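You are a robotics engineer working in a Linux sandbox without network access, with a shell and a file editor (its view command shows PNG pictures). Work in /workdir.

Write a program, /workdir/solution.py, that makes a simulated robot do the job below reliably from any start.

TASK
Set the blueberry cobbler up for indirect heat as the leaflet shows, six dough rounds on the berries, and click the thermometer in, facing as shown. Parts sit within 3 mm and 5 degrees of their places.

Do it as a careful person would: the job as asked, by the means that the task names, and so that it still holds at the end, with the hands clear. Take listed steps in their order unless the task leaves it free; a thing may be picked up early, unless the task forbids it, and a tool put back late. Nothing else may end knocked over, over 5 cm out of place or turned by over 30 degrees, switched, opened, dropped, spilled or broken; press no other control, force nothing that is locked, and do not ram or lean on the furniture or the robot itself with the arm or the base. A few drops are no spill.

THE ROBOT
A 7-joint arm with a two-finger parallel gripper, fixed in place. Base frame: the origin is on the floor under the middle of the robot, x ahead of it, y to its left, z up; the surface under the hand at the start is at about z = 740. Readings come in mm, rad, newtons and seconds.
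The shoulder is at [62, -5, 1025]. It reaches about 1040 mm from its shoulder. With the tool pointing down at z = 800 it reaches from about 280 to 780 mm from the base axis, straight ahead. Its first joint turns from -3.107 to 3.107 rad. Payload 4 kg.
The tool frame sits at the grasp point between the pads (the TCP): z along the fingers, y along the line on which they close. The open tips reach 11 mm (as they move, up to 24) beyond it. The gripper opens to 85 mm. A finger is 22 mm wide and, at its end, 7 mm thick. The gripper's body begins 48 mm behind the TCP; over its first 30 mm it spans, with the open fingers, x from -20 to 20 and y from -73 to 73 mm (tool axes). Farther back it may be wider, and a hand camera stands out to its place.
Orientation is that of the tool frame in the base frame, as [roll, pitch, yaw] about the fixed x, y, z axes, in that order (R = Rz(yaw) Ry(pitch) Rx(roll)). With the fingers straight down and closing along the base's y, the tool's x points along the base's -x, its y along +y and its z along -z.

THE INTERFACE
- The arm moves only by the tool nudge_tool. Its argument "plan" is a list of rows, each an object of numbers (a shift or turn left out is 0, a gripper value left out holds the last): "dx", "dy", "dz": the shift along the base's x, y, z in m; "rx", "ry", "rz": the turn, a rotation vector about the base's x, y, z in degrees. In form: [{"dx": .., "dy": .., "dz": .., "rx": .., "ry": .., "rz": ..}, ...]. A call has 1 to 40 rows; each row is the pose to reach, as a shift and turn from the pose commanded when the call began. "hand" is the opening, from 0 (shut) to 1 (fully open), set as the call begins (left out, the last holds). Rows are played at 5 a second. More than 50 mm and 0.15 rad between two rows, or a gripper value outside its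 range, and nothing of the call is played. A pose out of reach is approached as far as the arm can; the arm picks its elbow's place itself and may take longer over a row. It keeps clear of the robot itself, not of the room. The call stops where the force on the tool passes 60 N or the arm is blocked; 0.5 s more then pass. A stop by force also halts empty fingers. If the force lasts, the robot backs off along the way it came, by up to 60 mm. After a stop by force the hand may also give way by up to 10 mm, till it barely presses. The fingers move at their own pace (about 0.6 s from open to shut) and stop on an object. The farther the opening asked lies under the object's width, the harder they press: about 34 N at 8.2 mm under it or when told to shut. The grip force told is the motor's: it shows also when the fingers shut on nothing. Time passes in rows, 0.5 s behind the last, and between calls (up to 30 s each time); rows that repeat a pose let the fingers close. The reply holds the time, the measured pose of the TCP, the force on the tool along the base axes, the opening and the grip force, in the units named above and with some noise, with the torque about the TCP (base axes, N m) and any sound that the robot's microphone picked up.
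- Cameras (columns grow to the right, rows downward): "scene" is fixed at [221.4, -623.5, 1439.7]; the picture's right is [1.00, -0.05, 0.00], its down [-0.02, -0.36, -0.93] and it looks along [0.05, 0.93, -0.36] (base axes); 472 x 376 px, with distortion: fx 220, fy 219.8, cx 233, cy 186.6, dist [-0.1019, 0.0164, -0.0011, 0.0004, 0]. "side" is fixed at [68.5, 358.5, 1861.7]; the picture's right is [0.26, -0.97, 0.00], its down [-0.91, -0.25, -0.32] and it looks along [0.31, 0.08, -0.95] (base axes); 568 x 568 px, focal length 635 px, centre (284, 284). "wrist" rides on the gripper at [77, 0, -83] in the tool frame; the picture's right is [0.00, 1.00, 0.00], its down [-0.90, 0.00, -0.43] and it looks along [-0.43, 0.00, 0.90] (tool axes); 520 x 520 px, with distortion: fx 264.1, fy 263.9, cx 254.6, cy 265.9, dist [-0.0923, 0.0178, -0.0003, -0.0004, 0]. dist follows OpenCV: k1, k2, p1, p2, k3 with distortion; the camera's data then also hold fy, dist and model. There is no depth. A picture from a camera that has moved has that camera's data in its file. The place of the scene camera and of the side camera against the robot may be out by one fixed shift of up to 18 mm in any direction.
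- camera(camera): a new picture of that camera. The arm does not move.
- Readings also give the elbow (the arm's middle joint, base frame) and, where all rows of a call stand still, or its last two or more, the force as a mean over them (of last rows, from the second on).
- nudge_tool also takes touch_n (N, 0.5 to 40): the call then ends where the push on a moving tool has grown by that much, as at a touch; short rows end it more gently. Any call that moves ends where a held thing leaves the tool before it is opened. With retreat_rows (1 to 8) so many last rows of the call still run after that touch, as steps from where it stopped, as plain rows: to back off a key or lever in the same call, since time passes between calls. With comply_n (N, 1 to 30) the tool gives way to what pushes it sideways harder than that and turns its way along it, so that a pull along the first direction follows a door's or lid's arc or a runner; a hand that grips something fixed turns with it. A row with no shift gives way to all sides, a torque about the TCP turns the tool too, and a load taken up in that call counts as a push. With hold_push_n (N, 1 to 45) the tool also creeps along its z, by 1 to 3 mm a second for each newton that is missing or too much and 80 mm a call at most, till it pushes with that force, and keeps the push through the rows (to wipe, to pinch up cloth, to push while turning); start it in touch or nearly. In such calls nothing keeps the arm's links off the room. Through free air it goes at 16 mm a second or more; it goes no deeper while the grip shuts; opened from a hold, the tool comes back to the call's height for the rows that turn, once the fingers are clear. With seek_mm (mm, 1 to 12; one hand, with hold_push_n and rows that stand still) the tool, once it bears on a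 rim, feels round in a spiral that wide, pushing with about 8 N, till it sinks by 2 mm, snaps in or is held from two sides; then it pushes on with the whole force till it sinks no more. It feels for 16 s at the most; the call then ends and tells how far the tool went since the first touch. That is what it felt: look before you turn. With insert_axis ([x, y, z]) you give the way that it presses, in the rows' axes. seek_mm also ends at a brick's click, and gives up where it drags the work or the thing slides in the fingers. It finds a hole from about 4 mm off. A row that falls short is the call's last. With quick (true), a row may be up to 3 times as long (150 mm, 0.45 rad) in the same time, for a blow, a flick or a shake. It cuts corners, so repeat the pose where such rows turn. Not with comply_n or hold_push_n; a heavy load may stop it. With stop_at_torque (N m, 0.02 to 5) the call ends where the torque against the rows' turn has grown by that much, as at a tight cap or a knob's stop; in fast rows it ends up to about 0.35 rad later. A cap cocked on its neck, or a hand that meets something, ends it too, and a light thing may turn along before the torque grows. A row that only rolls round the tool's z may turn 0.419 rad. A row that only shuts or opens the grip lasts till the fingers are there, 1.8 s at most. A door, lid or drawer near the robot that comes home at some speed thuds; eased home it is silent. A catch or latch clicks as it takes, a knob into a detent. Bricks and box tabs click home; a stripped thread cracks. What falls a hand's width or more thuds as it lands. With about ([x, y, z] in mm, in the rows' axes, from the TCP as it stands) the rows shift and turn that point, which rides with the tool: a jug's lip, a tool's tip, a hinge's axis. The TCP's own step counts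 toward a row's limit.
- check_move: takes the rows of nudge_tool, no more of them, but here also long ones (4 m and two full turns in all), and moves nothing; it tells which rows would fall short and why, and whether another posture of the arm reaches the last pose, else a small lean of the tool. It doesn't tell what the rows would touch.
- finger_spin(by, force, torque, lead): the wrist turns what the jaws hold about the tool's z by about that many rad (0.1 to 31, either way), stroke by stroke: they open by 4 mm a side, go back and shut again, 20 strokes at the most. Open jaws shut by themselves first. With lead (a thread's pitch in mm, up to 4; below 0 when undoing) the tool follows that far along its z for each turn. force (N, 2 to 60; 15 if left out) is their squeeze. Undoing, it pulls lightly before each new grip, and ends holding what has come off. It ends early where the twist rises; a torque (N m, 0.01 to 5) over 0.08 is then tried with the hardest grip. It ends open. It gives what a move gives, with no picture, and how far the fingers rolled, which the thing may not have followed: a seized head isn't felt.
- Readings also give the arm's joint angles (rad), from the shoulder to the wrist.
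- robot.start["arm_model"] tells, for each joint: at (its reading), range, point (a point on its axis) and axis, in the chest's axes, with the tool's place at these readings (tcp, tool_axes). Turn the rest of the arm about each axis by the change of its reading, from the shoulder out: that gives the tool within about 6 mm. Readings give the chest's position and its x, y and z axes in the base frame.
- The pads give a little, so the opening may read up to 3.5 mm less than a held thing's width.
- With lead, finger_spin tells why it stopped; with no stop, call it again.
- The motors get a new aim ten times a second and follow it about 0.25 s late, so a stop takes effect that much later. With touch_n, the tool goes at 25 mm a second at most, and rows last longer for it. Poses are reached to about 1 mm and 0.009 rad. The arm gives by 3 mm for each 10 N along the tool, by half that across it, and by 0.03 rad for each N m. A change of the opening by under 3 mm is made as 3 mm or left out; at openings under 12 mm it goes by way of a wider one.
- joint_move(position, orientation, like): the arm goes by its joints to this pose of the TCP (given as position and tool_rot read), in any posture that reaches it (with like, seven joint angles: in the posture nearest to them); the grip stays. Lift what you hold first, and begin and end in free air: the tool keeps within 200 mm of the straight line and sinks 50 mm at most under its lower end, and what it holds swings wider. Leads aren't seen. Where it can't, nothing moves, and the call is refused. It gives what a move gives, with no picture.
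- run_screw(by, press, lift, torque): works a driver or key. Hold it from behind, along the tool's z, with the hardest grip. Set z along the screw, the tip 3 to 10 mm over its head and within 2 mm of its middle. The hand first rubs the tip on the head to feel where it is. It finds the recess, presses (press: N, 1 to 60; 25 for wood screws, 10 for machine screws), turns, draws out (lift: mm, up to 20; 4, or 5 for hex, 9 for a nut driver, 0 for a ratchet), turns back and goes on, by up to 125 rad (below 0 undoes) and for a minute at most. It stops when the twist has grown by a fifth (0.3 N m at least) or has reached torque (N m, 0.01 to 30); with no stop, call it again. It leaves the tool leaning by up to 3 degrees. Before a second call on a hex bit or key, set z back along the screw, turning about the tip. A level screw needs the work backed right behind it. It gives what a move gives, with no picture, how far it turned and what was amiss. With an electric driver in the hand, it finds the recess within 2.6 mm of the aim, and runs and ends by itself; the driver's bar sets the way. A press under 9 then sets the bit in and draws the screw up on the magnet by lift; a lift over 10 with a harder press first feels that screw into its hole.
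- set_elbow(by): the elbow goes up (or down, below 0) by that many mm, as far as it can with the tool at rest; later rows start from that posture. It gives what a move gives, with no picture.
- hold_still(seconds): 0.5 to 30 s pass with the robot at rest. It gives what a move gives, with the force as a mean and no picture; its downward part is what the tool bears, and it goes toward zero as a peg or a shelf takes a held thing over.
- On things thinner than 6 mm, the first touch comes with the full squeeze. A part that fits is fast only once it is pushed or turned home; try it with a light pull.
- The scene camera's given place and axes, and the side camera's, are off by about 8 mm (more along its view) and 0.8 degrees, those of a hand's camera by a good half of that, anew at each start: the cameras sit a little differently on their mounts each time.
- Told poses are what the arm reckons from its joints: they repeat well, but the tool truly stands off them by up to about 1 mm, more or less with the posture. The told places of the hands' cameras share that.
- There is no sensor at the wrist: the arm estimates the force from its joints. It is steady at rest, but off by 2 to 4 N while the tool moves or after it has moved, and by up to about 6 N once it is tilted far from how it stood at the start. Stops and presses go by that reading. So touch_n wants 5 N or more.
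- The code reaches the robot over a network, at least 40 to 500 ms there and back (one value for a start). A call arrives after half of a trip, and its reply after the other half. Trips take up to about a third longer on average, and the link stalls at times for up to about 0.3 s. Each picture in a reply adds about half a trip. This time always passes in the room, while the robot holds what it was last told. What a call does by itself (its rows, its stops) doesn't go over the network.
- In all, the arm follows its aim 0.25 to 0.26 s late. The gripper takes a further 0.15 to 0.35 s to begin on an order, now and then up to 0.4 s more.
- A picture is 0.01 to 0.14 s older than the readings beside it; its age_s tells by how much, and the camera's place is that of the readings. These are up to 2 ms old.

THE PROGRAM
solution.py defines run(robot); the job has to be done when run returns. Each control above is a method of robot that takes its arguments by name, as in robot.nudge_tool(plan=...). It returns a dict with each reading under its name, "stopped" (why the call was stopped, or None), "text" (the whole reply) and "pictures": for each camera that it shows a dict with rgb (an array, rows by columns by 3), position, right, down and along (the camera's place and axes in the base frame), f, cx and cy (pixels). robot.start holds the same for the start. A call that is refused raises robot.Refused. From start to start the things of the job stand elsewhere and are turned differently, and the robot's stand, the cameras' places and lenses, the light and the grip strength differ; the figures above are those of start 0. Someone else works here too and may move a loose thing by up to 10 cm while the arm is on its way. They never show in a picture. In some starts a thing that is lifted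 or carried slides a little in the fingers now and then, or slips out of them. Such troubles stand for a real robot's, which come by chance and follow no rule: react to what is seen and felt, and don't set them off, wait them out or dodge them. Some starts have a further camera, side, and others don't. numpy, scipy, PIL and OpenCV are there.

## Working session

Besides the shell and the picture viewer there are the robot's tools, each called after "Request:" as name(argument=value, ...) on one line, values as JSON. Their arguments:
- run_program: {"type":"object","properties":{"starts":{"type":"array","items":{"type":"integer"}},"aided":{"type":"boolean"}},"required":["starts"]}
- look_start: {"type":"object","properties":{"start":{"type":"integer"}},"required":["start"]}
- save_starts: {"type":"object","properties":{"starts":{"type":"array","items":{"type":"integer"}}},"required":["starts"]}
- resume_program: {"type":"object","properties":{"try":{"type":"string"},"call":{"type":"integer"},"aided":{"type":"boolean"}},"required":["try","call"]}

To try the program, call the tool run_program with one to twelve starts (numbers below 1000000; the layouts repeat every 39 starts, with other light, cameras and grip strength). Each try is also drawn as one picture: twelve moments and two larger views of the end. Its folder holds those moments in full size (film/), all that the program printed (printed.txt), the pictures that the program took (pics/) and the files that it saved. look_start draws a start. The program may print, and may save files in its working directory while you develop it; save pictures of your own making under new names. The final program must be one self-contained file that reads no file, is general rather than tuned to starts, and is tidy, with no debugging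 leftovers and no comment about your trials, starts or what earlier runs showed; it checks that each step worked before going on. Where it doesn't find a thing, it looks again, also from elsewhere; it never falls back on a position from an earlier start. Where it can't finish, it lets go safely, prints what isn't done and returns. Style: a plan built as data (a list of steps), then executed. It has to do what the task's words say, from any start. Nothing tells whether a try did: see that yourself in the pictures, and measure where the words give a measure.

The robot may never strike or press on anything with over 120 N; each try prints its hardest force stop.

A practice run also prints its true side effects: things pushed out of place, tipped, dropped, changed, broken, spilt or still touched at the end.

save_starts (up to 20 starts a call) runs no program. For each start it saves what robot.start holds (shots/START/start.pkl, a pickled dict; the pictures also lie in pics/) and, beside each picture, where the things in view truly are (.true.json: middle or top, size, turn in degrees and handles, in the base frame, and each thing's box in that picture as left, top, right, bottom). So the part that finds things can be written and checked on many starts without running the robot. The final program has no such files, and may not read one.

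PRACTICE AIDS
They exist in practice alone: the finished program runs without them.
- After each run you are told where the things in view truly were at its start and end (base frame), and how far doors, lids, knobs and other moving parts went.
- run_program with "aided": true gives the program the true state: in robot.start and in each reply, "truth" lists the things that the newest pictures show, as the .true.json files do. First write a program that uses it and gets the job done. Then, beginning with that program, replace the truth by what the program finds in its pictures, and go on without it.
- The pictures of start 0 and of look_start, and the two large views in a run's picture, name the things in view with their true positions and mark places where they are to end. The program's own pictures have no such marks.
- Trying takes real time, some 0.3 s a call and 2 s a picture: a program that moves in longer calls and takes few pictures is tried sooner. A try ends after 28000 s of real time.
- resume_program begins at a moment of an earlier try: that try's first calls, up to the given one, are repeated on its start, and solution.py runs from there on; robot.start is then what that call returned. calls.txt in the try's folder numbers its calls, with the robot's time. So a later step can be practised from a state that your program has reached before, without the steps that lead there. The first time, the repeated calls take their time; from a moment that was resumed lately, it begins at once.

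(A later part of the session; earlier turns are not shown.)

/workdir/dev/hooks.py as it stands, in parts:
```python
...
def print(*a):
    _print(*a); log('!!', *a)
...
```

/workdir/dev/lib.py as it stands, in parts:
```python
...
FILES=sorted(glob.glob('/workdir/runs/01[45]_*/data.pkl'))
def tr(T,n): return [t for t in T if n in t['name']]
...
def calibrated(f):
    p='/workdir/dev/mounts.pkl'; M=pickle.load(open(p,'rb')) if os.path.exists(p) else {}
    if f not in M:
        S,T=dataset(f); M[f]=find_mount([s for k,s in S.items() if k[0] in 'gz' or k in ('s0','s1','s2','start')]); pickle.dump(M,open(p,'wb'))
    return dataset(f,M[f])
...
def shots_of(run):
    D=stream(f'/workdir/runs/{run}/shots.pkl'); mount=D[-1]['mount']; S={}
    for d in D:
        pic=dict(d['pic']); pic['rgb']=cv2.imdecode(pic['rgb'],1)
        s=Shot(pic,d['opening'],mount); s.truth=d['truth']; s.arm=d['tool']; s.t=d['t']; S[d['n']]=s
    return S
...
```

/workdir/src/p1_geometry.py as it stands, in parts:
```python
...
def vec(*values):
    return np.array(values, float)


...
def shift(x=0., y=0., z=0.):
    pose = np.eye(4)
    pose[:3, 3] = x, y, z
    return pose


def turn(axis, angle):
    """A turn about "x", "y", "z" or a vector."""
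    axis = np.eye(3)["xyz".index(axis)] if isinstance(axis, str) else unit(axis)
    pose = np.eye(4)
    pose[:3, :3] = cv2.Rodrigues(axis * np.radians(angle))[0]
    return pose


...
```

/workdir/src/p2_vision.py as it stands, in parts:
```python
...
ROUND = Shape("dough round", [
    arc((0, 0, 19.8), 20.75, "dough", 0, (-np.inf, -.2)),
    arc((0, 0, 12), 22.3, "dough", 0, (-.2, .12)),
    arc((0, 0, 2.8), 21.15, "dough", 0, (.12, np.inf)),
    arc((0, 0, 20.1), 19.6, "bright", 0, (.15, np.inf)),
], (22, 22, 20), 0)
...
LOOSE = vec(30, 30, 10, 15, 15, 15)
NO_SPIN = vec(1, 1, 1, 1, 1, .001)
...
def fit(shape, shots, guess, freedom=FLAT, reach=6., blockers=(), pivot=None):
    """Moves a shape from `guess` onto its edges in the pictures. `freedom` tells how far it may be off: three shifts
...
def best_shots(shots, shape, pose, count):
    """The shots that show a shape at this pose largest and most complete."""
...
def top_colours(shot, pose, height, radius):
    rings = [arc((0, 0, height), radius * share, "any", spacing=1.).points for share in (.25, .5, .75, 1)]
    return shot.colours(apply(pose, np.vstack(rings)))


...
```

```bash
cd /workdir; cat src/p6_looking.py src/p8_plan.py dev/hooks.py dev/lib.py dev/rep.py dev/ed.py build.py
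```

```text
# ---------------------------------------------------------------------------------------------------- looking about

TABLE_HEIGHT = 740.
WANTED = [(LEAFLET_PART, False), (SHIELD_PART, True), (DISH_PART, True), (TRIVET_PART, True), *[(ROUND_PART, True)] * 6,
          (THERMOMETER_PART, True), (BLOCK_PART, False), (BOARD_PART, False)]
# Views of the grate, as spin and slant; spots to look at, along the grate and away from the robot.
GRATE_VIEWS = (-100, 0), (-50, 25), (0, 0), (45, -20), (95, 0)
FIRST_SPOTS = (300, -10), (0, -150), (-280, -110)
ALL_SPOTS = (-360, 40), (-330, -200), (0, -220), (330, -200), (360, 110), (0, 0)


def raised(tool, lift):
    inward = unit((SHOULDER - place(tool)) * (1, 1, 0))
    return max((shift(*lift * (UP + k * inward)) @ tool for k in (0, .5, 1)), key=lambda pose: min(ease(pose), 0))


class Bench:
    """What is known of the table, and the moves of the empty hand that find it out."""

    def __init__(self, robot):
        self.arm = Arm(robot)
        self.table = TABLE_HEIGHT
        self.things, self.walls = [], []
        self.grate = self.area = None

    def all_of(self, part):
        return [thing for thing in self.things if thing.part is part]

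    def solids(self, but=None):
        fixed = [slab(2000, 2000, self.table - 50, self.table), slab(60, 60, 0, SHOULDER[2] + 70, 60, at=SHOULDER[:2])]
        return fixed + self.walls + [solid for thing in self.things if thing is not but for solid in thing.solids()]

    def front(self):
        """The grate's pose, turned so that y points away from the robot."""
        away = self.grate.pose[:3, 1] @ (place(self.grate.pose) - SHOULDER) > 0
        return self.grate.pose @ turn("z", 0 if away else 180)

    def room(self, tools):
        return clearances(swept(tools, hand_points(round(self.arm.opening))), self.solids()).min()

    def travel(self, goal):
        start = self.arm.pose
        needed = min(30, self.room([start]) - 3, self.room([goal]) - 3)
        length, angle = gap(start, goal)
        if length < 130 and angle < 20 and self.room([blend(start, goal, k / 8) for k in range(8)]) > needed:
            return self.arm.go(goal)
        for lift in (0, 60, 130, 200):
            first, last = raised(start, lift), raised(goal, lift)
            joints = joints_for(first) if lift else self.arm.joints
            if self.room([tool_at(q) for q in np.linspace(joints, joints_for(last), 24)]) > needed:
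                break
        if lift:
            self.arm.go(first)
        self.arm.swing(last)
        if lift:
            self.arm.go(goal)

    def view(self, target, height, spin=0., slant=0., aside=0.):
        """A shot of the target, from as nearly straight above as the arm and the room allow."""
        azimuth = bearing(target)
        sideways = turn("z", azimuth)[:3, 1]
        for outward in (0, 6, -6, 12, -12, 18, -18, 24, -24, 30, 36, 42):
            for more in (0, 35, -35):
                tool = turn(sideways, -outward) @ hand(azimuth + spin + more, 10 + slant)
                sight = (tool @ turn("y", -10))[:3, 2]
                tool[:3, 3] = target - height * sight + aside * sideways - apply(tool, place(CAMERA))
                if ease(tool) > .03 and self.room([tool]) > 25:
                    self.travel(tool)
                    return self.arm.shoot()
        raise Trouble("there is no way to look there")

    def views(self, spots, height):
        shots = []
        for target in apply(self.front(), [(*spot, 0) for spot in spots]):
            with suppress(Trouble):
                shots.append(self.view(target, height))
        return shots

    def sight(self, thing, shots, guess):
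        """Fits a thing from a guess; one that seems to lie flat on something is fitted as lying flat."""
        shape = thing.part.shape
        spin = 1 if shape.symmetry else NO_SPIN
        if shape is THERMOMETER:
            loose = fit_thermometer(shots, guess)
        elif shape is LEAFLET:
            return fit(shape, shots, guess, vec(30, 30, 3, 1, 1, 10), 10.)
        else:
            loose = fit(shape, shots, guess, LOOSE * spin)
        if shape is ROUND and not is_dough(shots[0], loose.pose):
            return loose._replace(support=0.)
        drop = min(self.table + vec(*thing.part.levels) - loose.pose[2, 3], key=abs)
        if abs(drop) < 4 and tilt(loose.pose) < (9 if thing.small else 3):
            flat = fit(shape, shots, shift(z=drop) @ level(loose.pose), FLAT * spin, 3.)
            if flat.support > loose.support - .1:
                return loose._replace(pose=flat.pose)
        return loose

    def seek(self, thing, shots, centre, radius):
        """The pose of a thing within `radius` of `centre`, or None where the shots don't show it."""
        part = thing.part
        others = [other for other in self.things if other is not thing and other.part is not BOARD_PART
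                  and (thing.small or not other.small)]
        guesses = [] if thing.pose is None else [thing.pose]
        for height in part.levels[:1] if thing.pose is None else part.levels:
            taken = [other.footprint() for other in others if abs(other.pose[2, 3] - self.table - height) < 12]
            guesses += search(part.afar, shots, vec(*centre[:2], self.table + height), radius, 3, taken)
        if part is THERMOMETER_PART:
            guesses += [face @ shift(z=-7) for shot in shots for face in plain_discs(shot, 21.3, self.table + 19)
                        if np.linalg.norm((place(face) - centre)[:2]) < radius]
        sightings = [self.sight(thing, best_shots(shots, part.shape, guess, 2), guess) for guess in guesses]
        dev_seek(thing, sightings)  #dev
        sightings = [sighting for sighting in sightings if sighting.support > part.sure and sighting.doubt < 4
                     and not any(other.small and gap(other.pose, sighting.pose)[0] < 19 for other in others)]
        return max(sightings, key=lambda sighting: sighting.support).pose if sightings else None

    def locate(self, thing):
        """Looks at a thing from above and returns the shots. Where it has gone, looks nearby and then everywhere."""
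        wider = [[apply(inverse(self.front()), place(thing.pose))[:2]], ALL_SPOTS]
        for _ in range(5):
            shots = ([self.view(thing.top(), 190, aside=aside) for aside in (-60, 60)] if thing.small
                     else [self.view(thing.top(), 250)])
            pose = self.seek(thing, shots, place(thing.pose), 110)
            if pose is not None and gap(pose, thing.pose)[0] < 30:
                thing.pose = pose
                return shots
            while pose is None and wider:
                pose = self.seek(thing, shots + self.views(wider.pop(0), 340), place(self.grate.pose), 600)
            if pose is None:
                break
            thing.pose = pose
        raise Trouble(f"the {thing.name} isn't to be found")

    def find_grate(self):
        """Looks out over the table in one direction after another, and returns the shots."""
        start = bearing(place(self.arm.pose))
        foot = vec(*SHOULDER[:2], self.table)
        shots = []
        for azimuth in sorted(range(-75, 76, 30), key=lambda azimuth: abs(azimuth - .65 * start)):
            ahead, tool = turn("z", azimuth)[:3, 0], hand(azimuth, 25)
            tool[:3, 3] = foot + 480 * ahead + 500 * UP - apply(tool, place(CAMERA))
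            self.travel(tool)
            shot = self.arm.shoot()
            shots.append(shot)
            best = best_fit(GRATE, [shot], search(GRATE, [shot], foot + 620 * ahead, 350, 3), vec(30, 30, 10, 1, 1, 15))
            log("far view", azimuth, best.support)  #dev
            if best.support > .8 and shot.shows(shot.project(apply(best.pose, GRATE.edges[0].points))).mean() > .8:
                self.grate = Thing(GRATE_PART, level(best.pose))
                self.things = [self.grate]
                return shots
        raise Trouble("the grate isn't to be found")

    def survey(self):
        """Finds the grate, how the camera sits on the hand, and all the other things."""
        self.arm.mount, self.things, self.walls = None, [], []
        shots = self.find_grate()
        close = [self.view(self.grate.top(), 315, spin, slant) for spin, slant in GRATE_VIEWS]
        shots += close + self.views(FIRST_SPOTS, 420)
        self.arm.mount = find_mount(shots)
        for shot in shots:
            shot.seat(self.arm.mount)
        grate = fit(GRATE, close, self.grate.pose, vec(30, 30, 10, .01, .01, 15), 10.)
        grate = best_fit(GRATE, close, [grate.pose @ shift(x) for x in (-20, 0, 20)], vec(30, 30, 10, .01, .01, 15))
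        ends = [level(grate.pose) @ spin for spin in self.grate.spins()]
        sockets = [fit(SOCKET, close, end @ shift(*SOCKET_PLACE), vec(1, 1, .1, .01, .01, .01), 3.).support for end in ends]
        log("grate", place(grate.pose), yaw(grate.pose), grate.support, sockets, len(shots))  #dev
        if grate.support < GRATE_PART.sure or max(sockets) < min(sockets) + .15:
            raise Trouble("the grate and its socket don't show clearly")
        self.grate.pose = ends[np.argmax(sockets)]
        self.table = self.grate.pose[2, 3]
        further = [ALL_SPOTS]
        for part, needed in WANTED:
            thing = Thing(part)
            pose = self.seek(thing, shots, place(self.grate.pose), 560)
            if pose is None and needed and further:
                shots += self.views(further.pop(), 320)
                pose = self.seek(thing, shots, place(self.grate.pose), 600)
            if pose is not None:
                thing.pose = pose
                self.things.append(thing)
                dev_truth("found", thing)  #dev
            elif needed:
                raise Trouble(f"a {thing.name} isn't to be found")
        self.fence_off()

    def fence_off(self):
        """The table is known to reach under all the things; what stands beyond them to the sides isn't known."""
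        points = np.vstack([surface(thing.solids(), 30) for thing in self.things])
        self.area = cv2.convexHull(points[:, :2].astype(np.float32))
        along = apply(inverse(self.grate.pose), points)[:, 0]
        self.walls = posed(self.grate.pose, [slab(200, 600, 0, 330, at=(x, 0)) for x in (along.min() - 270, along.max() + 270)])


# ---------------------------------------------------------------------------------------------------- the plan

Step = namedtuple("Step", "aim action arguments", defaults=((),))
PLAN = [
    Step("finding the grate and the parts", Job.survey),
    Step("freeing the parts to be lifted", Job.clear_parts),
    Step("the heat shield on the grate", Job.stack, (SHIELD_PART,)),
    Step("the trivet in the shield", Job.stack, (TRIVET_PART,)),
    Step("the dish on the trivet", Job.stack, (DISH_PART,)),
    *[Step(f"the {row} {column} dough round", Job.stack, (ROUND_PART, (x, y)))
      for row, y in (("front", -28), ("back", 28)) for column, x in (("middle", 0), ("left", -56), ("right", 56))],
    Step("the thermometer clicked in, facing the front", Job.click_in),
    Step("the last look over the cobbler", Job.look_over),
]
ATTEMPTS = 6


def carry_out(job, step):
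    for _ in range(ATTEMPTS):
        try:
            step.action(job, *step.arguments)
            return True
        except (Trouble, job.arm.robot.Refused) as trouble:
            print(f"Trouble with {step.aim}: {trouble}.")
            job.let_go()
    return False


def run(robot):
    job = Job(robot)
    plan = dev_start(job, PLAN)  #dev
    for number, step in enumerate(PLAN):
        if step not in plan: continue  #dev
        dev_step(job, step)  #dev
        if not carry_out(job, step):
            print("Not done: " + "; ".join(step.aim for step in PLAN[number:]) + ".")
            return
    dev_step(job, None)  #dev
    print("Done.")


# ---- dev hooks
import pickle, time, os
np.set_printoptions(precision=1, suppress=True, linewidth=250)
DEV = dict(n=0, truth=[], arm=None, log=None)
RESUME = None
def fmt(v):
    if isinstance(v, (float, np.floating)): return '%.2f' % v
    if isinstance(v, (tuple, list)): return '(' + ' '.join(fmt(x) for x in v) + ')'
    return str(v)
def log(*a):
    if DEV['log'] is None: DEV['log'] = open('log.txt', 'a')
    DEV['log'].write(' '.join(fmt(x) for x in a) + '\n'); DEV['log'].flush()
_print = print
def print(*a):
    _print(*a); log('!!', *a)
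def dev_shot(arm, reply, shot):
    DEV['n'] += 1; DEV['truth'] = reply.get('truth') or []
    pic = dict(reply['pictures']['wrist']); pic['rgb'] = cv2.imencode('.png', pic['rgb'])[1]
    with open('shots.pkl', 'ab') as f: pickle.dump(dict(n=DEV['n'], pic=pic, opening=arm.opening, mount=arm.mount, truth=DEV['truth'], tool=arm.pose, t=arm.reply['time_s']), f)
def dev_nudge(arm, poses, options):
    if arm.reply['elbow'][2] < 1080 and gap(poses[0], poses[-1])[0] > 30: log('    elbow', arm.reply['elbow'], arm.joints)
    r = arm.reply; heard = [l for l in r['text'].splitlines() if l.startswith('heard')]
    if r['stopped'] or heard or 'out of reach' in r['text']:
        log('    nudge', r['time_s'], str(r['stopped'])[:50], heard, 'reach!' * ('out of reach' in r['text']), gap(arm.pose, poses[-1]), r['wrist_force'], r['opening'], r['gripper_force'])
def true_of(thing, pose):
    key = {'heat shield': 'shield', 'dough round': 'round', 'grate': 'baking', 'block': 'stand'}.get(thing.name, thing.name)
    mid = apply(pose, {'thermometer': (15.5, 0, 0), 'leaflet': (0, 96, 132), 'grate': (0, 0, 17)}.get(thing.name, (0, 0, thing.part.shape.size[2] / 2)))
    L = [t for t in DEV['truth'] if key in t['name']]
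    if not L: return ''
    t = min(L, key=lambda t: np.linalg.norm(mid - t['centre']))
    return 'err %s yaw %.1f truetilt %s' % (mid - t['centre'], 0 if thing.name == 'dough round' else wrap(2 * (yaw(pose) - t['yaw'] - 90 * (thing.name == 'thermometer'))) / 2, t['tilt'])
def dev_truth(tag, thing):
    log('  #%d' % DEV['n'], tag, thing.name, place(thing.pose), 'tilt %.1f' % tilt(thing.pose), true_of(thing, thing.pose))
def dev_seek(thing, sightings):
    log('    seek', thing.name, sorted([s.support for s in sightings])[::-1][:6])
def dev_hold(job, before, seen):
    h = job.hold
    log('  #%d' % DEV['n'], 'hold', seen, job.arm.opening, job.arm.reply['gripper_force'], true_of(h.thing, h.thing.pose))
    with open('holds.pkl', 'ab') as f: pickle.dump(dict(n=DEV['n'], kind='hold', name=h.thing.name, expected=job.arm.pose @ before, seen=h.thing.pose), f)
def dev_extra(job, kind):
    job.arm.shoot(); h = job.hold
    log('  #%d' % DEV['n'], kind, true_of(h.thing, job.arm.pose @ h.offset))
    with open('holds.pkl', 'ab') as f: pickle.dump(dict(n=DEV['n'], kind=kind, name=h.thing.name, expected=job.arm.pose @ h.offset, grate=job.grate.pose), f)
def dev_inspect(job, thing, sighting):
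    DEV.setdefault('seen', {}); key = (thing.name, thing.spot); m = job.miss(thing)
    if abs(DEV['seen'].get(key, -9) - m) < .5 and sighting.support > thing.part.sure: return
    DEV['seen'][key] = m
    log('  #%d' % DEV['n'], 'sits', thing.name, thing.spot, sighting.support, 'miss', job.miss(thing), (place(thing.pose) - place(job.places_of(thing)[0]))[:2], true_of(thing, sighting.pose))
PARTS = {p.shape.name: p for p in (GRATE_PART, SHIELD_PART, TRIVET_PART, DISH_PART, ROUND_PART, THERMOMETER_PART, BOARD_PART, BLOCK_PART, LEAFLET_PART)}
def dev_step(job, step):
    log('==', step and step.aim, 't', job.arm.reply['time_s'])
    state = dict(aim=step and step.aim, t=job.arm.reply['time_s'], mount=job.arm.mount, table=job.table, area=job.area, walls=[tuple(w) for w in job.walls], things=[(t.name, t.pose, t.spot) for t in job.things])
    with open('states.pkl', 'ab') as f: pickle.dump(state, f)
def dev_start(job, plan):
    if RESUME is None: return plan
    s = pickle.loads(RESUME); job.arm.mount = s['mount']; job.table = s['table']; job.area = s['area']; job.walls = [Solid(*w) for w in s['walls']]
    for n, pose, spot in s['things']:
        t = Thing(PARTS[n], pose); t.spot = spot; job.things.append(t)
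    job.grate = job.things[0]
    return plan[[p.aim for p in plan].index(s['aim']):]
import pickle,glob,sys,time,os
exec(''.join(open(f).read() for f in sorted(glob.glob('/workdir/src/p[12]*.py'))))
np.set_printoptions(precision=2,suppress=True,linewidth=200)
def oldmount(x): return twist(np.r_[x[:3],np.degrees(x[3:]/100)])
def dataset(f,mount=None):
    d=pickle.load(open(f,'rb')); S={k:Shot(v['pic'],85.2,mount) for k,v in d.items()}; T={}
    for v in d.values():
        for t in v['truth']: T[(t['name'],tuple(t['centre']))]=t
    return S,list(T.values())
FILES=sorted(glob.glob('/workdir/runs/01[45]_*/data.pkl'))
def tr(T,n): return [t for t in T if n in t['name']]
def tpose(t,z=740): return shift(*t['centre'][:2],z)@turn('z',t['yaw'])
def show(shot,items,size=480,S=4,gain=1.,pad=12,matches=True,text=''):
    im=cv2.resize(np.clip(255*(shot.rgb/255)**(1/gain),0,255).astype('u1'),None,fx=S,fy=S,interpolation=cv2.INTER_CUBIC); U=[]
    for shape,pose in items:
        for e in shape.edges: U.append(shot.project(apply(pose,e.points)))
    U=(np.vstack(U)+.5)*S-.5; lo=np.clip(U.min(0)-pad*S,0,500*S).astype(int); hi=np.clip(U.max(0)+pad*S,20*S,520*S).astype(int); hi=np.maximum(hi,lo+20)
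    im=im[lo[1]:hi[1],lo[0]:hi[0]]; k=size/max(im.shape[:2]); im=cv2.resize(im,None,fx=k,fy=k,interpolation=cv2.INTER_AREA)
    for u in (U-lo)*k: cv2.circle(im,tuple(int(c*16) for c in np.clip(u,-9999,9999)),14,(255,0,0),-1,cv2.LINE_AA,4)
    o=np.zeros((size,size,3),'u1'); o[:im.shape[0],:im.shape[1]]=im[:size,:size]; cv2.putText(o,text,(3,14),0,.5,(255,0,255),1); return o
def sheet(ims,n,f='/workdir/dev/v2.png'):
    ims=list(ims)
    while len(ims)%n: ims.append(ims[0]*0)
    cv2.imwrite(f,np.vstack([np.hstack(ims[i:i+n]) for i in range(0,len(ims),n)])[...,::-1])
_M={}
def calibrated(f):
    p='/workdir/dev/mounts.pkl'; M=pickle.load(open(p,'rb')) if os.path.exists(p) else {}
    if f not in M:
        S,T=dataset(f); M[f]=find_mount([s for k,s in S.items() if k[0] in 'gz' or k in ('s0','s1','s2','start')]); pickle.dump(M,open(p,'wb'))
    return dataset(f,M[f])
def stream(f):
    out=[]; f=open(f,'rb')
    while True:
        try: out.append(pickle.load(f))
        except EOFError: return out
def shots_of(run):
    D=stream(f'/workdir/runs/{run}/shots.pkl'); mount=D[-1]['mount']; S={}
    for d in D:
        pic=dict(d['pic']); pic['rgb']=cv2.imdecode(pic['rgb'],1)
        s=Shot(pic,d['opening'],mount); s.truth=d['truth']; s.arm=d['tool']; s.t=d['t']; S[d['n']]=s
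    return S
SHAPES={s.name:s for s in (GRATE,SHIELD,TRIVET,DISH,ROUND,THERMOMETER)}
def terr(shot,name,pose):
    key={'heat shield':'shield','dough round':'round','grate':'baking'}.get(name,name)
    mid=apply(pose,{'thermometer':(15.5,0,0),'grate':(0,0,17)}.get(name,(0,0,SHAPES[name].size[2]/2)))
    L=[t for t in shot.truth if key in t['name']]
    if not L: return None
    t=min(L,key=lambda t:np.linalg.norm(mid-t['centre']))
    return np.r_[mid-t['centre'], 0 if name=='dough round' else wrap(2*(yaw(pose)-t['yaw']))/2, tilt(pose), t['tilt']].round(1)
"""rep.py RUNPREFIX [-v]: compact report of runs"""
import glob,sys,re,pickle,numpy as np,os
np.set_printoptions(precision=1,suppress=True,linewidth=200)
for d in sorted(glob.glob('/workdir/runs/'+sys.argv[1]+'*')):
    if not os.path.exists(d+'/log.txt'): print(d,'no log'); continue
    L=open(d+'/log.txt').read().splitlines(); print('#####',d[14:],L[-2][:60] if len(L)>1 else '')
    step=''; 
    for l in L:
        show=False
        if l.startswith('=='): step=l[3:28]; moves=0; continue
        m=re.search(r'err \[(.*?)\]',l); e=np.array(m.group(1).split(),float) if m else None
        if l.startswith('!!') and 'Done' not in l or re.search('nudge|lost|elbow|refused|poke',l) and 'snap' not in l: show=True
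        if ' hold ' in l and ('True' in l or 'None' in l or (e is not None and abs(e).max()>3)): show=True
        if re.search(r'#\d+ near',l) and e is not None and abs(e).max()>2: show=True
        if ' sits ' in l and float(l.split('miss ')[1].split()[0])>1.8: show=True
        if '  grip ' in l and (max(map(float,l.split('(')[1].strip(')').split()))>1.1): show=True
        if ' down ' in l and abs(float(l.split()[3]))>1.7: show=True
        if '  way ' in l and float(l.split()[-1])<10: show=True
        if '  tip ' in l or '  socket ' in l: show=True
        if show: print(step[4:].ljust(20),l.strip()[:150])
def sub(p, old, new, end=None):
    s=open(p).read()
    if end is not None:
        i=s.index(old); j=s.index(end,i) if end else len(s); s=s[:i]+new+s[j:]
    else:
        assert old in s, old; s=s.replace(old,new)
    open(p,'w').write(s)
P1,P2,PC,P3,P4,P5,P6,P7,P8=sorted(__import__('glob').glob('/workdir/src/p*.py'))
HK='/workdir/dev/hooks.py'
"""build.py [final] | [resume RUN AIM-PART]"""
import glob, sys, pickle
src = ''.join(open(f).read() for f in sorted(glob.glob('/workdir/src/p*.py')))
if 'final' in sys.argv:
    src = ''.join(l for l in src.splitlines(True) if not l.rstrip().endswith('#dev'))
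else:
    src += open('/workdir/dev/hooks.py').read()
    if 'resume' in sys.argv:
        f = open(f'/workdir/runs/{sys.argv[2]}/states.pkl', 'rb')
        while True:
            s = pickle.load(f)
            if sys.argv[3] in s['aim']: break
        src += 'RESUME = %r\n' % pickle.dumps(s)
        calls = [l.split() for l in open(f'/workdir/runs/{sys.argv[2]}/calls.txt')]
        print(s['aim'], s['t'], [c for c in calls if abs(float(c[1]) - s['t']) < 1])
if 'exp' in sys.argv: src += open(sys.argv[sys.argv.index('exp') + 1]).read()
compile(src, 'solution.py', 'exec')
open('/workdir/solution.py', 'w').write(src)
```

```bash
cd /workdir; cat src/p7_job.py
```

```text
# ---------------------------------------------------------------------------------------------------- handling

class NoGrip(Trouble):
    pass


# In the tool's frame, `offset` is the held thing's pose and `sag` how it hangs from there till it is set down.
Hold = namedtuple("Hold", "thing grip offset sag origin")
SLIPS = [np.eye(4), shift(x=-6), shift(x=6), shift(z=6), *[turn("x", angle) for angle in (-18, -12, -6, 6, 12, 18)],
         *[turn("y", sign * angle) for angle in range(4, 41, 4) for sign in (-1, 1)]]
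STACK = vec(-14, 0, 0)
BEARERS = {TRIVET.name: SHIELD_PART, DISH.name: TRIVET_PART, ROUND.name: DISH_PART}
STANDING_HEIGHT = 45.


class Job(Bench):
    def __init__(self, robot):
        super().__init__(robot)
        self.hold = None
        self.standing = False
        self.dial_up = False

    def choose(self, thing, grips, goals, limit=np.inf):
        """The grip and goal that are easiest and roomiest; a goal that is tipped up counts against itself. The thing's
        pose is turned to suit the grip."""
        solids, best = self.solids(thing), None
        starts = [thing.pose @ spin for spin in thing.spins()]
        for grip in sorted(grips, key=lambda grip: grip.cost):
            if grip.cost > limit:
                break
            taking = [risk(start @ grip.tool, grip.enter, solids) + gap(start @ grip.tool, self.arm.pose)[1] / 1500
                      for start in starts]
            if grip.cost + min(taking) < limit:
                leaving = [risk(goal @ grip.tool, grip.leave, solids) + max(goal[2, 0], 0) for goal in goals]
                if grip.cost + min(taking) + min(leaving) < limit:
                    limit = grip.cost + min(taking) + min(leaving)
                    best = grip, starts[np.argmin(taking)], goals[np.argmin(leaving)]
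                    dev_choice = grip.cost, min(taking), min(leaving)  #dev
        if best is None:
            raise NoGrip(f"there is no way to take the {thing.name}")
        grip, thing.pose, goal = best
        log("  grip", thing.name, "lean", round(tilt(grip.tool @ turn("x", 180))), dev_choice)  #dev
        return grip, goal

    def close_on(self, thing, grip):
        """From just above a thing, goes down round it and shuts the fingers."""
        tool = thing.pose @ grip.tool
        self.arm.go(backed(tool, 32))
        self.arm.follow([tool], 40, touch_n=8)
        if gap(self.arm.pose, tool)[0] > 3:
            self.arm.go(backed(self.arm.pose, 50))
            raise Trouble(f"the fingers met something on the way to the {thing.name}")
        self.arm.set_opening(grip.shut)
        x, _, z = place(inverse(self.arm.pose) @ tool)
        self.hold = Hold(thing, grip, shift(x, 0, z) @ inverse(grip.tool), np.eye(4), thing.pose)
        log("  shut", self.arm.opening, self.arm.reply["gripper_force"], self.arm.reply["wrist_force"], place(self.arm.pose) - place(tool))  #dev
        self.feel_hold()

    def hover(self, thing, grip):
        if abs(self.arm.opening - grip.enter) > 2:
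            self.arm.set_opening(grip.enter)
        self.travel(backed(thing.pose @ grip.tool, 50))

    def take(self, thing, grips, goals, limit=np.inf):
        """Lifts a thing in a grip that suits one of the goals, and returns that goal."""
        shots = self.locate(thing)
        dev_truth("top", thing)  #dev
        grip, goal = self.choose(thing, grips, goals, limit)
        self.hover(thing, grip)
        shot = self.arm.shoot()
        near = fit(thing.part.shape, [shot], thing.pose, vec(10, 10, 3, 3, 3, 5))
        log("  near", near.support, gap(near.pose, thing.pose))  #dev
        if near.support < thing.part.sure - .15 or gap(near.pose, thing.pose)[0] > 8:
            raise Trouble(f"the {thing.name} isn't where it was")
        before, thing.pose = thing.pose, self.sight(thing, [shot, *shots], thing.pose).pose
        dev_truth("near", thing)  #dev
        if gap(before, thing.pose)[1] > 5 or risk(thing.pose @ grip.tool, grip.enter, self.solids(thing)) == np.inf:
            grip, goal = self.choose(thing, grips, goals, limit)
            self.hover(thing, grip)
        self.close_on(thing, grip)
        self.arm.follow([shift(z=40) @ self.arm.pose], 60)
        self.see_hold()
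        return goal

    def feel_hold(self):
        thing, grip, offset, sag, _ = self.hold
        thing.pose = self.arm.pose @ sag @ offset
        if not grip.reads[0] < self.arm.opening < grip.reads[1] or self.arm.reply["gripper_force"] < .7:
            log("  lost", self.arm.opening, self.arm.reply["gripper_force"])  #dev
            self.release()
            raise Trouble(f"the {thing.name} isn't in the fingers")

    def see_hold(self):
        """Checks that the thing is still held, and measures how it has sagged, slid and pitched in the fingers."""
        self.feel_hold()
        thing, _, offset, _, _ = self.hold
        if thing.part.held is None:
            return None
        shot, most = self.arm.shoot(), thing.part.sure - .25
        pinch = shift(z=fingertip(self.arm.opening) - 8)
        pivot, rest = self.arm.pose @ pinch, inverse(pinch) @ offset
        freedom = vec(2, .5, 2, 1, 3, 1) if thing.small else vec(3, .5, 3, 5, 5, .5)
        for guess in SLIPS:
            seen = fit(thing.part.held, [shot], pivot @ guess @ rest, freedom, 5. if thing.small else 8., pivot=pivot)
            slip = inverse(pivot) @ seen.pose @ inverse(rest)
            pitch = rotation_between(np.eye(4), slip)[1]
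            moved = np.linalg.norm(place(slip)) > 2.7 or abs(pitch) > 3
            if seen.support - .08 * moved > most:
                most = seen.support - .08 * moved
                slid = pinch @ shift(slip[0, 3], 0, slip[2, 3]) @ turn("y", pitch) @ rest if moved else offset
                self.hold = self.hold._replace(offset=slid, sag=pinch @ slip @ rest @ inverse(slid))
                thing.pose = seen.pose
                dev_seen = seen.support, moved, place(slip), rotation_between(np.eye(4), slip)  #dev
        dev_hold(self, offset, locals().get("dev_seen"))  #dev
        return shot

    def way_to(self, goal):
        """The tool's way, low but clear of everything, that brings the held thing level over the goal."""
        thing, _, offset, sag, _ = self.hold
        start, solids, tool = self.arm.pose @ offset, self.solids(thing), inverse(offset)
        points = np.vstack([apply(sag @ offset, surface(thing.part.solids, 20)), hand_points(round(self.arm.opening))])
        spin = wrap(heading((goal @ tool)[:3, 1]) - heading((start @ tool)[:3, 1]))
        righted = turn("z", -spin) @ goal
        righted[:3, 3] = place(start)
        if gap(start, righted)[1] < 30:
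            start = righted
        shares = np.linspace(0, 1, 25)
        inward = unit((SHOULDER - (place(start) + place(goal)) / 2) * (1, 1, 0))
        best, most = None, 0.
        for extra, bow, total, (begin, end) in product((0, 20, 45, 80), (0, 60, -50, 130), (spin, spin - 360 * np.sign(spin)),
                                                       ((0, 1), (.4, 1), (0, .6), (.3, .7))):
            height = max(start[2, 3], goal[2, 3]) + extra
            way = []
            for share in shares:
                turned = np.clip((share - begin) / (end - begin), 0, 1)
                pose = turn("z", total * turned) @ blend(start, righted, turned)
                pose[:3, 3] = place(start) + share * (place(goal) - place(start)) + 4 * share * (1 - share) * bow * inward
                pose[2, 3] = height
                way.append(pose @ tool)
            slack = min(0, ease(way[0]), ease(way[-1])) - .03
            joints = np.array([joints_for(pose) for pose in way])
            if min(map(ease, way)) < max(slack, -.25) or abs(np.diff(joints, axis=0)).max() > 1:
                continue
            room = clearances(swept(way, points), solids, 20.).min()
            if room > most:
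                best, most = way, room
                dev_way = extra, bow, round(total), begin, end  #dev
            if room > 13:
                break
        if best is None:
            raise Trouble(f"there is no way to carry the {thing.name}")
        log("  way", dev_way, most)  #dev
        return best

    def carry(self, goal):
        """Brings the held thing to a pose in free air, and looks at how it sits there."""
        for _ in range(3):
            way = self.way_to(goal)
            if all(gap(self.arm.pose, leg[-1])[0] < .5 or self.arm.follow(leg)
                   for leg in (way[:1], way[1:], [goal @ inverse(self.hold.offset)])):
                return self.see_hold()
            if "left" not in (self.arm.reply["stopped"] or ""):
                break
            self.see_hold()
        raise Trouble(f"the {self.hold.thing.name} couldn't be carried")

    def line_up(self, pose):
        """Brings the held thing exactly to a pose close by."""
        for _ in range(2):
            tool = pose @ inverse(self.hold.offset)
            if max(gap(self.arm.pose, tool)) > .4:
                self.arm.follow([tool], 60)

    def lower(self, goal):
        """Sets the held thing down from above the goal. A round that proves to have slid is moved over."""
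        thing = self.hold.thing
        for _ in range(3):
            self.line_up(shift(z=8) @ goal)
            self.arm.follow([shift(z=-1 if thing.small else -3) @ goal @ inverse(self.hold.offset)], 40, touch_n=10)
            self.feel_hold()
            log("  lowered", place(self.arm.pose @ self.hold.offset) - place(goal), self.arm.reply["wrist_force"][2])  #dev
            if thing.part is not ROUND_PART:
                break
            seen = fit(ROUND, [self.arm.shoot()], goal, FLAT * NO_SPIN, 12.)
            slide = (place(seen.pose) - place(goal)) @ np.cross(self.arm.pose[:3, 1], UP)
            log("  #%d down" % DEV["n"], seen.support, slide, true_of(thing, goal))  #dev
            if seen.support < .35 or abs(slide) < 2:
                break
            self.hold = self.hold._replace(offset=inverse(self.arm.pose) @ seen.pose)
            self.arm.follow([shift(z=6) @ self.arm.pose], 40)

    def release(self):
        grip, self.hold = self.hold.grip, None
        self.arm.set_opening(max(grip.leave, self.arm.opening + 3))
        self.arm.go(backed(self.arm.pose, 25), shift(z=35) @ backed(self.arm.pose, 25), speed=100)

    def move(self, thing, goals):
        goal = self.take(thing, thing.part.grips, goals)
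        self.carry(shift(z=20) @ goal)
        self.lower(goal)
        self.release()

    def let_go(self):
        """After trouble: puts back what is still held, or else sets it down where it is."""
        if self.hold is None:
            return
        with suppress(Trouble):
            self.feel_hold()
            if gap(self.hold.thing.pose, self.hold.origin)[0] > 5:
                self.carry(shift(z=20) @ self.hold.origin)
        if self.hold is not None:
            self.arm.follow([shift(z=self.table + 5 - self.hold.thing.pose[2, 3]) @ self.arm.pose], 40, touch_n=8)
            self.hold.thing.pose = self.arm.pose @ self.hold.offset
            with suppress(Trouble):
                self.release()

    # ------------------------------------------------------------------------------------------------ the stack

    def places_of(self, thing):
        """Where a thing belongs: going by the grate, and going by the part that bears it."""
        by_grate = self.grate.pose @ shift(*STACK + (*thing.spot, thing.part.levels[-1]))
        if thing.name not in BEARERS:
            return by_grate, by_grate
        bearer, = self.all_of(BEARERS[thing.name])
        by_bearer = level(bearer.turned_like(by_grate)) @ shift(*thing.spot)
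        by_bearer[2, 3] = by_grate[2, 3]
        return by_grate, by_bearer

    def inspect(self):
        """Measures the grate and what is on top of it from straight above, and returns the things that are seen."""
        stacked = [thing for thing in self.things if thing.spot is not None]
        covers = [(thing.pose, (92, 64, 50)) for thing in stacked if thing.part is DISH_PART]
        centre = apply(self.grate.pose, STACK + GRATE_TOP * UP)
        shot = self.view(centre, 300, wrap(yaw(self.front()) + 90 - bearing(centre)))
        frame = GRATE._replace(edges=GRATE.edges[:1]) if stacked else GRATE
        grate = fit(frame, [shot], self.grate.pose, FLAT, 5., covers)
        log("  grate", grate.support, gap(grate.pose, self.grate.pose))  #dev
        if grate.support < GRATE_PART.sure:
            grate = best_fit(frame, [shot], search(frame, [shot], place(self.grate.pose), 120, 3))
            if grate.support < GRATE_PART.sure + .2:
                raise Trouble("the grate doesn't show clearly")
        self.grate.pose = level(Thing(GRATE_PART, grate.pose).turned_like(self.grate.pose))
        seen = []
        for thing in stacked:
            if covers and thing.name in (SHIELD.name, TRIVET.name):
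                continue
            guess = shift(z=self.table + thing.part.levels[-1] - thing.pose[2, 3]) @ level(thing.pose)
            sighting = fit(ROUND, [shot], guess, FLAT * NO_SPIN) if thing.small else self.sight(thing, [shot], guess)
            if sighting.support > thing.part.sure - .1:
                thing.pose = sighting.pose
                seen.append(thing)
            dev_inspect(self, thing, sighting)  #dev
        return seen

    def miss(self, thing):
        """How far a thing is off its places at worst; a large part is judged where the rounds will lie."""
        points = [(0, 0, 0)] if thing.small else [(x, y, 0) for x in (-56, 56) for y in (-28, 28)]
        return max(np.linalg.norm(apply(thing.turned_like(goal), points) - apply(goal, points), axis=1).max()
                   for goal in self.places_of(thing))

    def stack(self, part, spot=(0, 0)):
        """Puts a part in its place on the grate, and corrects it till it is seen to sit well."""
        thing = next((thing for thing in self.all_of(part) if thing.spot == spot), None)
        if thing is None:
            thing = max((thing for thing in self.all_of(part) if thing.spot is None), key=self.elbow_room)
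            thing.spot = spot
        trim = np.zeros(3)
        for limit in (2.4, 2.5, 2.6, 2.7) if thing.small else (1.8, 2., 2.3, 2.6):
            goal = blend(*self.places_of(thing), .7)
            self.move(thing, [shift(*trim) @ goal @ spin for spin in thing.spins()])
            if thing in self.inspect():
                if self.miss(thing) < limit:
                    return
                if self.miss(thing) < 4:
                    trim[:2] += (place(blend(*self.places_of(thing), .7)) - place(thing.pose))[:2] / 2
        raise Trouble(f"the {thing.name} doesn't come to sit in its place")

    def elbow_room(self, thing):
        others = [solid for other in self.things if other is not thing and other.part is not BOARD_PART
                  for solid in other.solids()]
        return clearances(thing.top(), others, 100.).min()

    # ------------------------------------------------------------------------------------------------ the thermometer

    def lay_aside(self, thing):
        """Lays the thermometer flat on a free part of the table, turned so that it can be taken to stand it up."""
        solids = self.solids(thing)
        centre = vec(*place(self.grate.pose)[:2], self.table + thing.part.levels[0])
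        spots = [centre + (x, y, 0) for x in range(-560, 561, 35) for y in range(-560, 561, 35)]
        spots = [spot for spot in spots if cv2.pointPolygonTest(self.area, tuple(spot[:2]), True) > 35]
        spots.sort(key=lambda spot: abs(np.linalg.norm(spot - SHOULDER) - 650) / 20 - clearances(spot, solids[1:], 80.).min())
        poses = [shift(*spot) @ turn("z", bearing(spot) + angle) for spot in spots[:12] for angle in range(-90, 91, 30)]
        body, grip = surface(thing.part.solids, 12), STANDING_GRIPS[0]
        poses = [pose for pose in poses if clearances(apply(pose, body), solids[1:]).min() > 10]
        poses.sort(key=lambda pose: risk(pose @ grip.tool, grip.enter, solids))
        goals = [shift(z=23 * sine(angle)) @ pose @ turn("y", -angle) for pose in poses[:8] for angle in (0, 12, 24)]
        if not goals:
            raise Trouble("there is no free place for the thermometer")
        self.move(thing, goals)

    def clear_parts(self):
        """Takes the thermometer away where it leans on a part that is to be lifted."""
        thing, = self.all_of(THERMOMETER_PART)
        parts = [solid for other in self.things if other.part.grips and not other.small for solid in other.solids()]
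        if tilt(thing.pose) > 15 and clearances(surface(thing.solids(), 8), parts).min() < 8:
            self.lay_aside(thing)

    def in_socket(self, angle):
        """The thermometer standing loosely in the socket, its top side facing this way from the grate's x."""
        return self.grate.pose @ shift(*SOCKET_PLACE + STANDING_HEIGHT * UP) @ turn("z", angle) @ UPRIGHT

    def stand_thermometer(self, thing):
        """Takes the lying thermometer by its rim and stands its peg in the socket, feeling for the hole if need be."""
        goals = [self.in_socket(angle) for angle in range(0, 360, 15)]
        try:
            goal = self.take(thing, STANDING_GRIPS, goals, 1.8)
        except NoGrip:
            self.lay_aside(thing)
            goal = self.take(thing, STANDING_GRIPS, goals)
        shot = self.carry(shift(z=24) @ goal)
        self.dial_up = shows_print(shot, thing.pose)
        expected = self.grate.pose @ shift(*SOCKET_PLACE)
        socket = fit(SOCKET, [shot], expected, vec(2, 2, .01, .01, .01, .01))
        log("  socket", socket.support, place(socket.pose) - place(expected), self.dial_up)  #dev
        if socket.support > .5:
            goal = shift(*place(socket.pose) - place(expected)) @ goal
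        for aside in (0, 0, 3, -3, 6, -6):
            aim = goal @ shift(z=aside)
            self.line_up(shift(z=15) @ aim)
            self.arm.follow([aim @ inverse(self.hold.offset)], 12, touch_n=7)
            self.see_hold()
            tip = apply(thing.pose, (55, 0, 0)) - apply(goal, (STANDING_HEIGHT, 0, 0))
            log("  tip", tip, tilt(thing.pose @ inverse(UPRIGHT)))  #dev
            if np.hypot(*tip[:2]) < 6 and tip[2] < -5.5 and tilt(thing.pose @ inverse(UPRIGHT)) < 12:
                self.release()
                thing.pose = goal
                return
            self.arm.go(shift(z=20) @ self.arm.pose, speed=60)
            self.see_hold()
        raise Trouble("the thermometer doesn't go into the socket")

    def press(self, depth):
        """Pushes down step by step, by `depth` at most, till it clicks, and tells whether it did."""
        floor = self.arm.pose[2, 3] - depth
        for _ in range(30):
            self.arm.nudge([shift(z=-2) @ self.arm.pose] * 2)
            log("  press", self.arm.pose[2, 3] - self.table, self.arm.reply["wrist_force"])  #dev
            if self.arm.heard_click():
                self.arm.nudge([shift(z=-1.5) @ self.arm.pose] * 2)
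                return True
            if self.arm.reply["stopped"] or self.arm.reply["wrist_force"][2] > 50 or self.arm.pose[2, 3] < floor:
                break
        return False

    def poke_home(self, thing, grip):
        """Presses on the standing thermometer with the shut fingers, and tells whether it is home."""
        self.arm.set_opening(0)
        on_top = shift(z=16) @ thing.pose @ grip.tool
        self.travel(shift(z=25) @ on_top)
        touched = not self.arm.follow([shift(z=-14) @ on_top], 20, touch_n=8)
        sunk = on_top[2, 3] - self.arm.pose[2, 3]
        log("  poke", touched, sunk)  #dev
        clicked = touched and self.press(22)
        self.arm.go(shift(z=60) @ self.arm.pose)
        return clicked or touched and sunk > 5.5

    def click_in(self):
        """Stands the thermometer in the socket, turns its dial to the front and presses it home."""
        thing, = self.all_of(THERMOMETER_PART)
        if not self.standing:
            self.stand_thermometer(thing)
        self.standing = False
        grip, goal = self.choose(thing, FACE_GRIPS, [self.in_socket(-90 if self.dial_up else 90)])
        self.arm.set_opening(grip.enter)
        self.travel(backed(thing.pose @ grip.tool, 50))
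        self.close_on(thing, grip)
        start = self.arm.pose
        spin = wrap(heading((goal @ grip.tool)[:3, 1]) - heading(start[:3, 1]))
        ways = [[about(place(goal), turn("z", angle)) @ start for angle in np.linspace(0, total, 30)]
                for total in (spin, spin - 360 * np.sign(spin))]
        self.arm.go(*max(ways, key=lambda way: min(0, *map(ease, way))))
        clicked = self.press(16)
        self.release()
        thing.pose, self.standing = goal, True
        if not clicked and not self.poke_home(thing, grip):
            raise Trouble("the thermometer doesn't click in")

    def look_over(self):
        """Checks the finished stack, and puts right a dough round that has been pushed aside."""
        seen = self.inspect()
        for thing in self.all_of(ROUND_PART):
            if thing not in seen or self.miss(thing) > 2.8:
                self.stack(ROUND_PART, thing.spot)
```

```bash
cd /workdir; ls runs; ls runs/019*; python3 dev/rep.py 019; cat dev/t20.py
```

```text
002_start1
004_start0
005_start0
006_start15
007_start15
008_start7
009_start20
009_start4
010_start32
011_start15
012_start15
013_start15
014_start0
014_start3
015_start40
015_start41
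015_start43
015_start44
015_start45
015_start46
015_start47
015_start48
015_start49
015_start50
015_start51
015_start52
016_start0
017_start0
018_start0
019_start15
019_start3
runs/019_start15:
calls.txt
film
film.png
holds.pkl
log.txt
pics
printed.txt
shots.pkl
solution.py
states.pkl

runs/019_start3:
calls.txt
film
film.png
log.txt
pics
printed.txt
shots.pkl
solution.py
states.pkl
##### 019_start15 == None t 745.40
heat shield on the gr #18 hold (0.77 True [0.7 0.2 5.8] [-1.9  0.9 -0. ]) 3.20 31.80 err [-0.1 -1.7 -7.2] yaw 0.1 truetilt 1
heat shield on the gr #19 hold (0.94 False [ 2.   0.1 -0.3] [-1.2  0.4 -0. ]) 3.20 31.40 err [ 4.2 -0.4 -5.2] yaw -0.0 truetilt 2
trivet in the shield  nudge 146.10 stopped in row 4: the held thing left the tool; th ()  (384.82 18.51) (-1.40 -1.30 0.90) 29.90 0.10
trivet in the shield  lost 29.90 0.10
trivet in the shield  !! Trouble with the trivet in the shield: the trivet isn't in the fingers.
trivet in the shield  #28 hold (0.76 False [ 0.1  0.8 -1.2] [ 7.9 -0.6  0.3]) 47.90 35.90 err [1.1 0.6 4.2] yaw -0.2 truetilt 0
dish on the trivet t  #34 sits dish (0 0) 0.74 miss 2.73 [ 0.3 -2.3] err [-0.2  0.9  0.4] yaw 0.0 truetilt 0
dish on the trivet t  #39 sits dish (0 0) 0.84 miss 1.82 [-0.9  0.9] err [-0.3  1.3  0.4] yaw -0.2 truetilt 0
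front right dough rou nudge 377.80 stopped in row 3: the held thing left the tool; th ()  (0.30 0.32) (0.40 -0.40 2.80) 39.60 2.30
back right dough roun nudge 491.70 stopped in row 3: the held thing left the tool; th ()  (1.00 0.00) (0.00 -1.20 1.10) 39.60 2.60
thermometer clicked i socket 0.75 [0.4 0.3 0. ] False
thermometer clicked i nudge 594.60 stopped in row 7: the force on the tool changed by ()  (9.15 0.35) (-0.20 -1.00 1.70) 45.70 35.60
thermometer clicked i tip [1.2 9.1 0. ] 8.84
thermometer clicked i nudge 602.90 stopped in row 7: the force on the tool changed by ()  (8.98 0.29) (0.00 -1.30 0.90) 45.70 36.00
thermometer clicked i tip [-0.   6.3 -0.2] 6.20
thermometer clicked i nudge 611.10 stopped in row 7: the force on the tool changed by ()  (9.31 0.38) (1.00 -1.20 1.30) 45.70 36.10
thermometer clicked i tip [-4.8  8.6 -0.1] 7.74
thermometer clicked i nudge 619.20 stopped in row 7: the force on the tool changed by ()  (10.46 0.36) (0.30 -0.80 0.80) 45.40 36.40
thermometer clicked i tip [2.3 9.9 0.4] 9.35
thermometer clicked i #90 hold (0.80 True [0.2 0.4 1.1] [-12.6   3.5   0.7]) 45.40 35.40 err [ 0.9  1.3 -0.4] yaw -65.4 truetilt 12
thermometer clicked i tip [-10.8  11.5 -10.6] 11.10
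thermometer clicked i nudge 636.30 stopped in row 7: the force on the tool changed by ()  (9.17 0.10) (1.20 -2.50 1.70) 45.40 35.10
thermometer clicked i tip [ 4.9  9.6 -0.2] 9.00
thermometer clicked i !! Trouble with the thermometer clicked in, facing the front: the thermometer doesn't go into the socket.
thermometer clicked i socket 0.57 [0.8 0.1 0. ] False
thermometer clicked i tip [ 0.8  0.9 -8.5] 1.16
##### 019_start3 !! Trouble with finding the grate and the parts: a dough rou
ing the grate and the !! Trouble with finding the grate and the parts: a dough round isn't to be found.
ing the grate and the !! Trouble with finding the grate and the parts: a dough round isn't to be found.
ing the grate and the !! Trouble with finding the grate and the parts: a dough round isn't to be found.
ing the grate and the !! Trouble with finding the grate and the parts: a dough round isn't to be found.
ing the grate and the !! Trouble with finding the grate and the parts: a dough round isn't to be found.
ing the grate and the !! Trouble with finding the grate and the parts: a dough round isn't to be found.
ing the grate and the !! Not done: finding the grate and the parts; freeing the parts to be lifted; the heat shield on the grate; the trivet in the shield; the dish on the 
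from lib import *
E=[]
for i in range(39):
    st=pickle.load(open(f'/workdir/shots/{i}/start.pkl','rb')); s=Shot(st['pictures']['wrist'],85,None)
    P=shift(*st['position']); P[:3,:3]=Rotation.from_euler('xyz',st['tool_rot']).as_matrix(); d=inverse(P)@s.tool; E.append([*place(d),*rotation_between(np.eye(4),d),*gap(P,tool_at(st['joint angles']))])
    c=vec(*st['pictures']['scene']['position']); print('%d: r%d az%d z%d'%(i,np.hypot(*(c-SHOULDER)[:2]),bearing(c),c[2]),end=' | ')
E=np.array(E); print(); print(E.mean(0),E.std(0),E.max(0)); print({k:v for k,v in st['pictures']['wrist'].items() if k!='rgb'}); print(st['text'][:900])
```

View /workdir/start0/pics/000_scene.png

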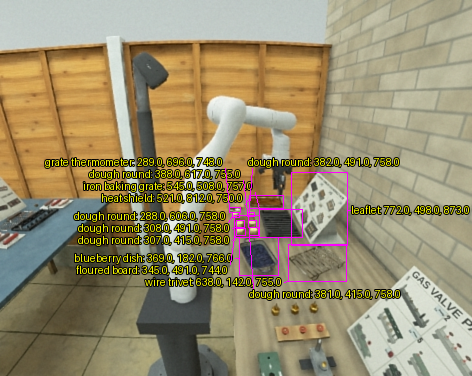

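```bash
cd /workdir/dev; cat > t21.py <<'E'
from lib import *
def stats(S,T,tag):
    S=list(S.values())
    for name in ('round','thermometer'):
        rows=[]
        for t in tr(T,name):
            g=shift(*t['centre'][:2],748 if name=='round' else 740)
            if name!='round':
                g=shift(*(vec(*t['centre'][:2],740)-15.5*turn('z',t['yaw']+90)[:3,0]))
            sh=best_shots(S,ROUND,g,2); f=fit(ROUND,sh,g,LOOSE*NO_SPIN)
            c=top_colours(sh[0],f.pose,20,12)
            if not len(c): continue
            c=np.median(c,0); rows.append((f.support,f.pose[2,3]-740,(c[1]-c[2])/c[1],(c[0]-c[1])/c[1],c[1]))
        if rows:
            r=np.array(rows); print(tag,name[:5],'min',r.min(0),'max',r.max(0) if len(r)>1 else '')
for f in FILES:
    S,T=calibrated(f); S={k:v for k,v in S.items() if k[0] in 'gzs' and k not in('shield',)}
    stats(S,T,f.split('/')[3][4:])
for run in ('019_start3','019_start15','018_start0'):
    S=shots_of(run); S={k:v for k,v in S.items() if k<=14}; T={}
    for s in S.values():
        for t in s.truth: T[(t['name'],tuple(t['centre']))]=t
    stats(S,list(T.values()),run)
E
python3 t21.py
```

```text
start0 round min [  0.79   5.86   0.15  -0.   208.72] max [  0.94  12.51   0.25   0.01 240.  ]
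start0 therm min [  0.36  -3.96   0.23   0.15 158.03] max 
start3 round min [  0.77   7.22   0.09  -0.02 207.3 ] max [  0.94   9.31   0.22  -0.01 250.81]
start3 therm min [  0.4   -1.23   0.02  -0.04 225.26] max 
start40 round min [  0.67  -4.76   0.24   0.05 190.78] max [  0.88   9.87   0.31   0.07 214.17]
start40 therm min [  0.64   9.12   0.13   0.11 164.14] max 
start41 round min [  0.72  -0.13   0.23   0.02 188.36] max [  0.9    7.3    0.26   0.02 227.41]
start41 therm min [  0.51  -9.82   0.13   0.09 148.32] max 
start43 round min [  0.81   3.99   0.16  -0.02 223.73] max [  0.9    8.82   0.23  -0.01 236.81]
start43 therm min [  0.44  -7.43   0.07   0.   180.71] max 
start44 round min [  0.65  -0.39   0.22   0.02 217.38] max [  0.9    8.53   0.28   0.08 250.13]
start44 therm min [  0.41  -3.67   0.16   0.07 151.64] max 
start45 round min [  0.76   5.61   0.12  -0.01 218.63] max [  0.94  10.43   0.18   0.   233.82]
start45 therm min [  0.33   8.41   0.13   0.08 183.08] max 
start47 round min [  0.46   0.07   0.27   0.06 202.3 ] max [  0.91  11.62   0.31   0.09 212.18]
start47 therm min [  0.51  -7.7    0.09   0.08 175.79] max 
start48 round min [  0.56   0.69   0.19  -0.01 217.57] max [  0.97   8.44   0.26   0.01 241.55]
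start48 therm min [  0.42   2.74  -0.    -0.05 210.91] max 
start49 round min [  0.69  -1.98   0.15  -0.04 197.4 ] max [  0.96   8.58   0.22  -0.02 232.08]
start49 therm min [  0.51  -5.5   -0.    -0.04 254.81] max 
start50 round min [  0.7    5.93   0.17   0.01 222.32] max [  0.92   8.82   0.23   0.02 238.89]
start50 therm min [  0.76  -3.88   0.01  -0.01 254.02] max 
start52 round min [  0.69  -0.31   0.2    0.02 224.44] max [  0.92   8.53   0.23   0.04 249.99]
start52 therm min [  0.59  -9.41   0.02  -0.   252.47] max 
019_start3 round min [  0.76   6.42   0.08  -0.02 219.23] max [  0.98  11.53   0.17  -0.01 253.63]
019_start3 therm min [  0.33   4.32   0.48   0.29 134.  ] max 
019_start15 round min [  0.75   3.76   0.14  -0.03 239.72] max [  0.98   9.35   0.19  -0.   254.79]
019_start15 therm min [  0.53  -0.24  -0.01  -0.06 251.3 ] max 
018_start0 round min [  0.66   4.14   0.17  -0.   236.94] max [  0.88   8.9    0.25   0.01 247.97]
018_start0 therm min [  0.57  -6.44   0.    -0.   254.81] max 
```

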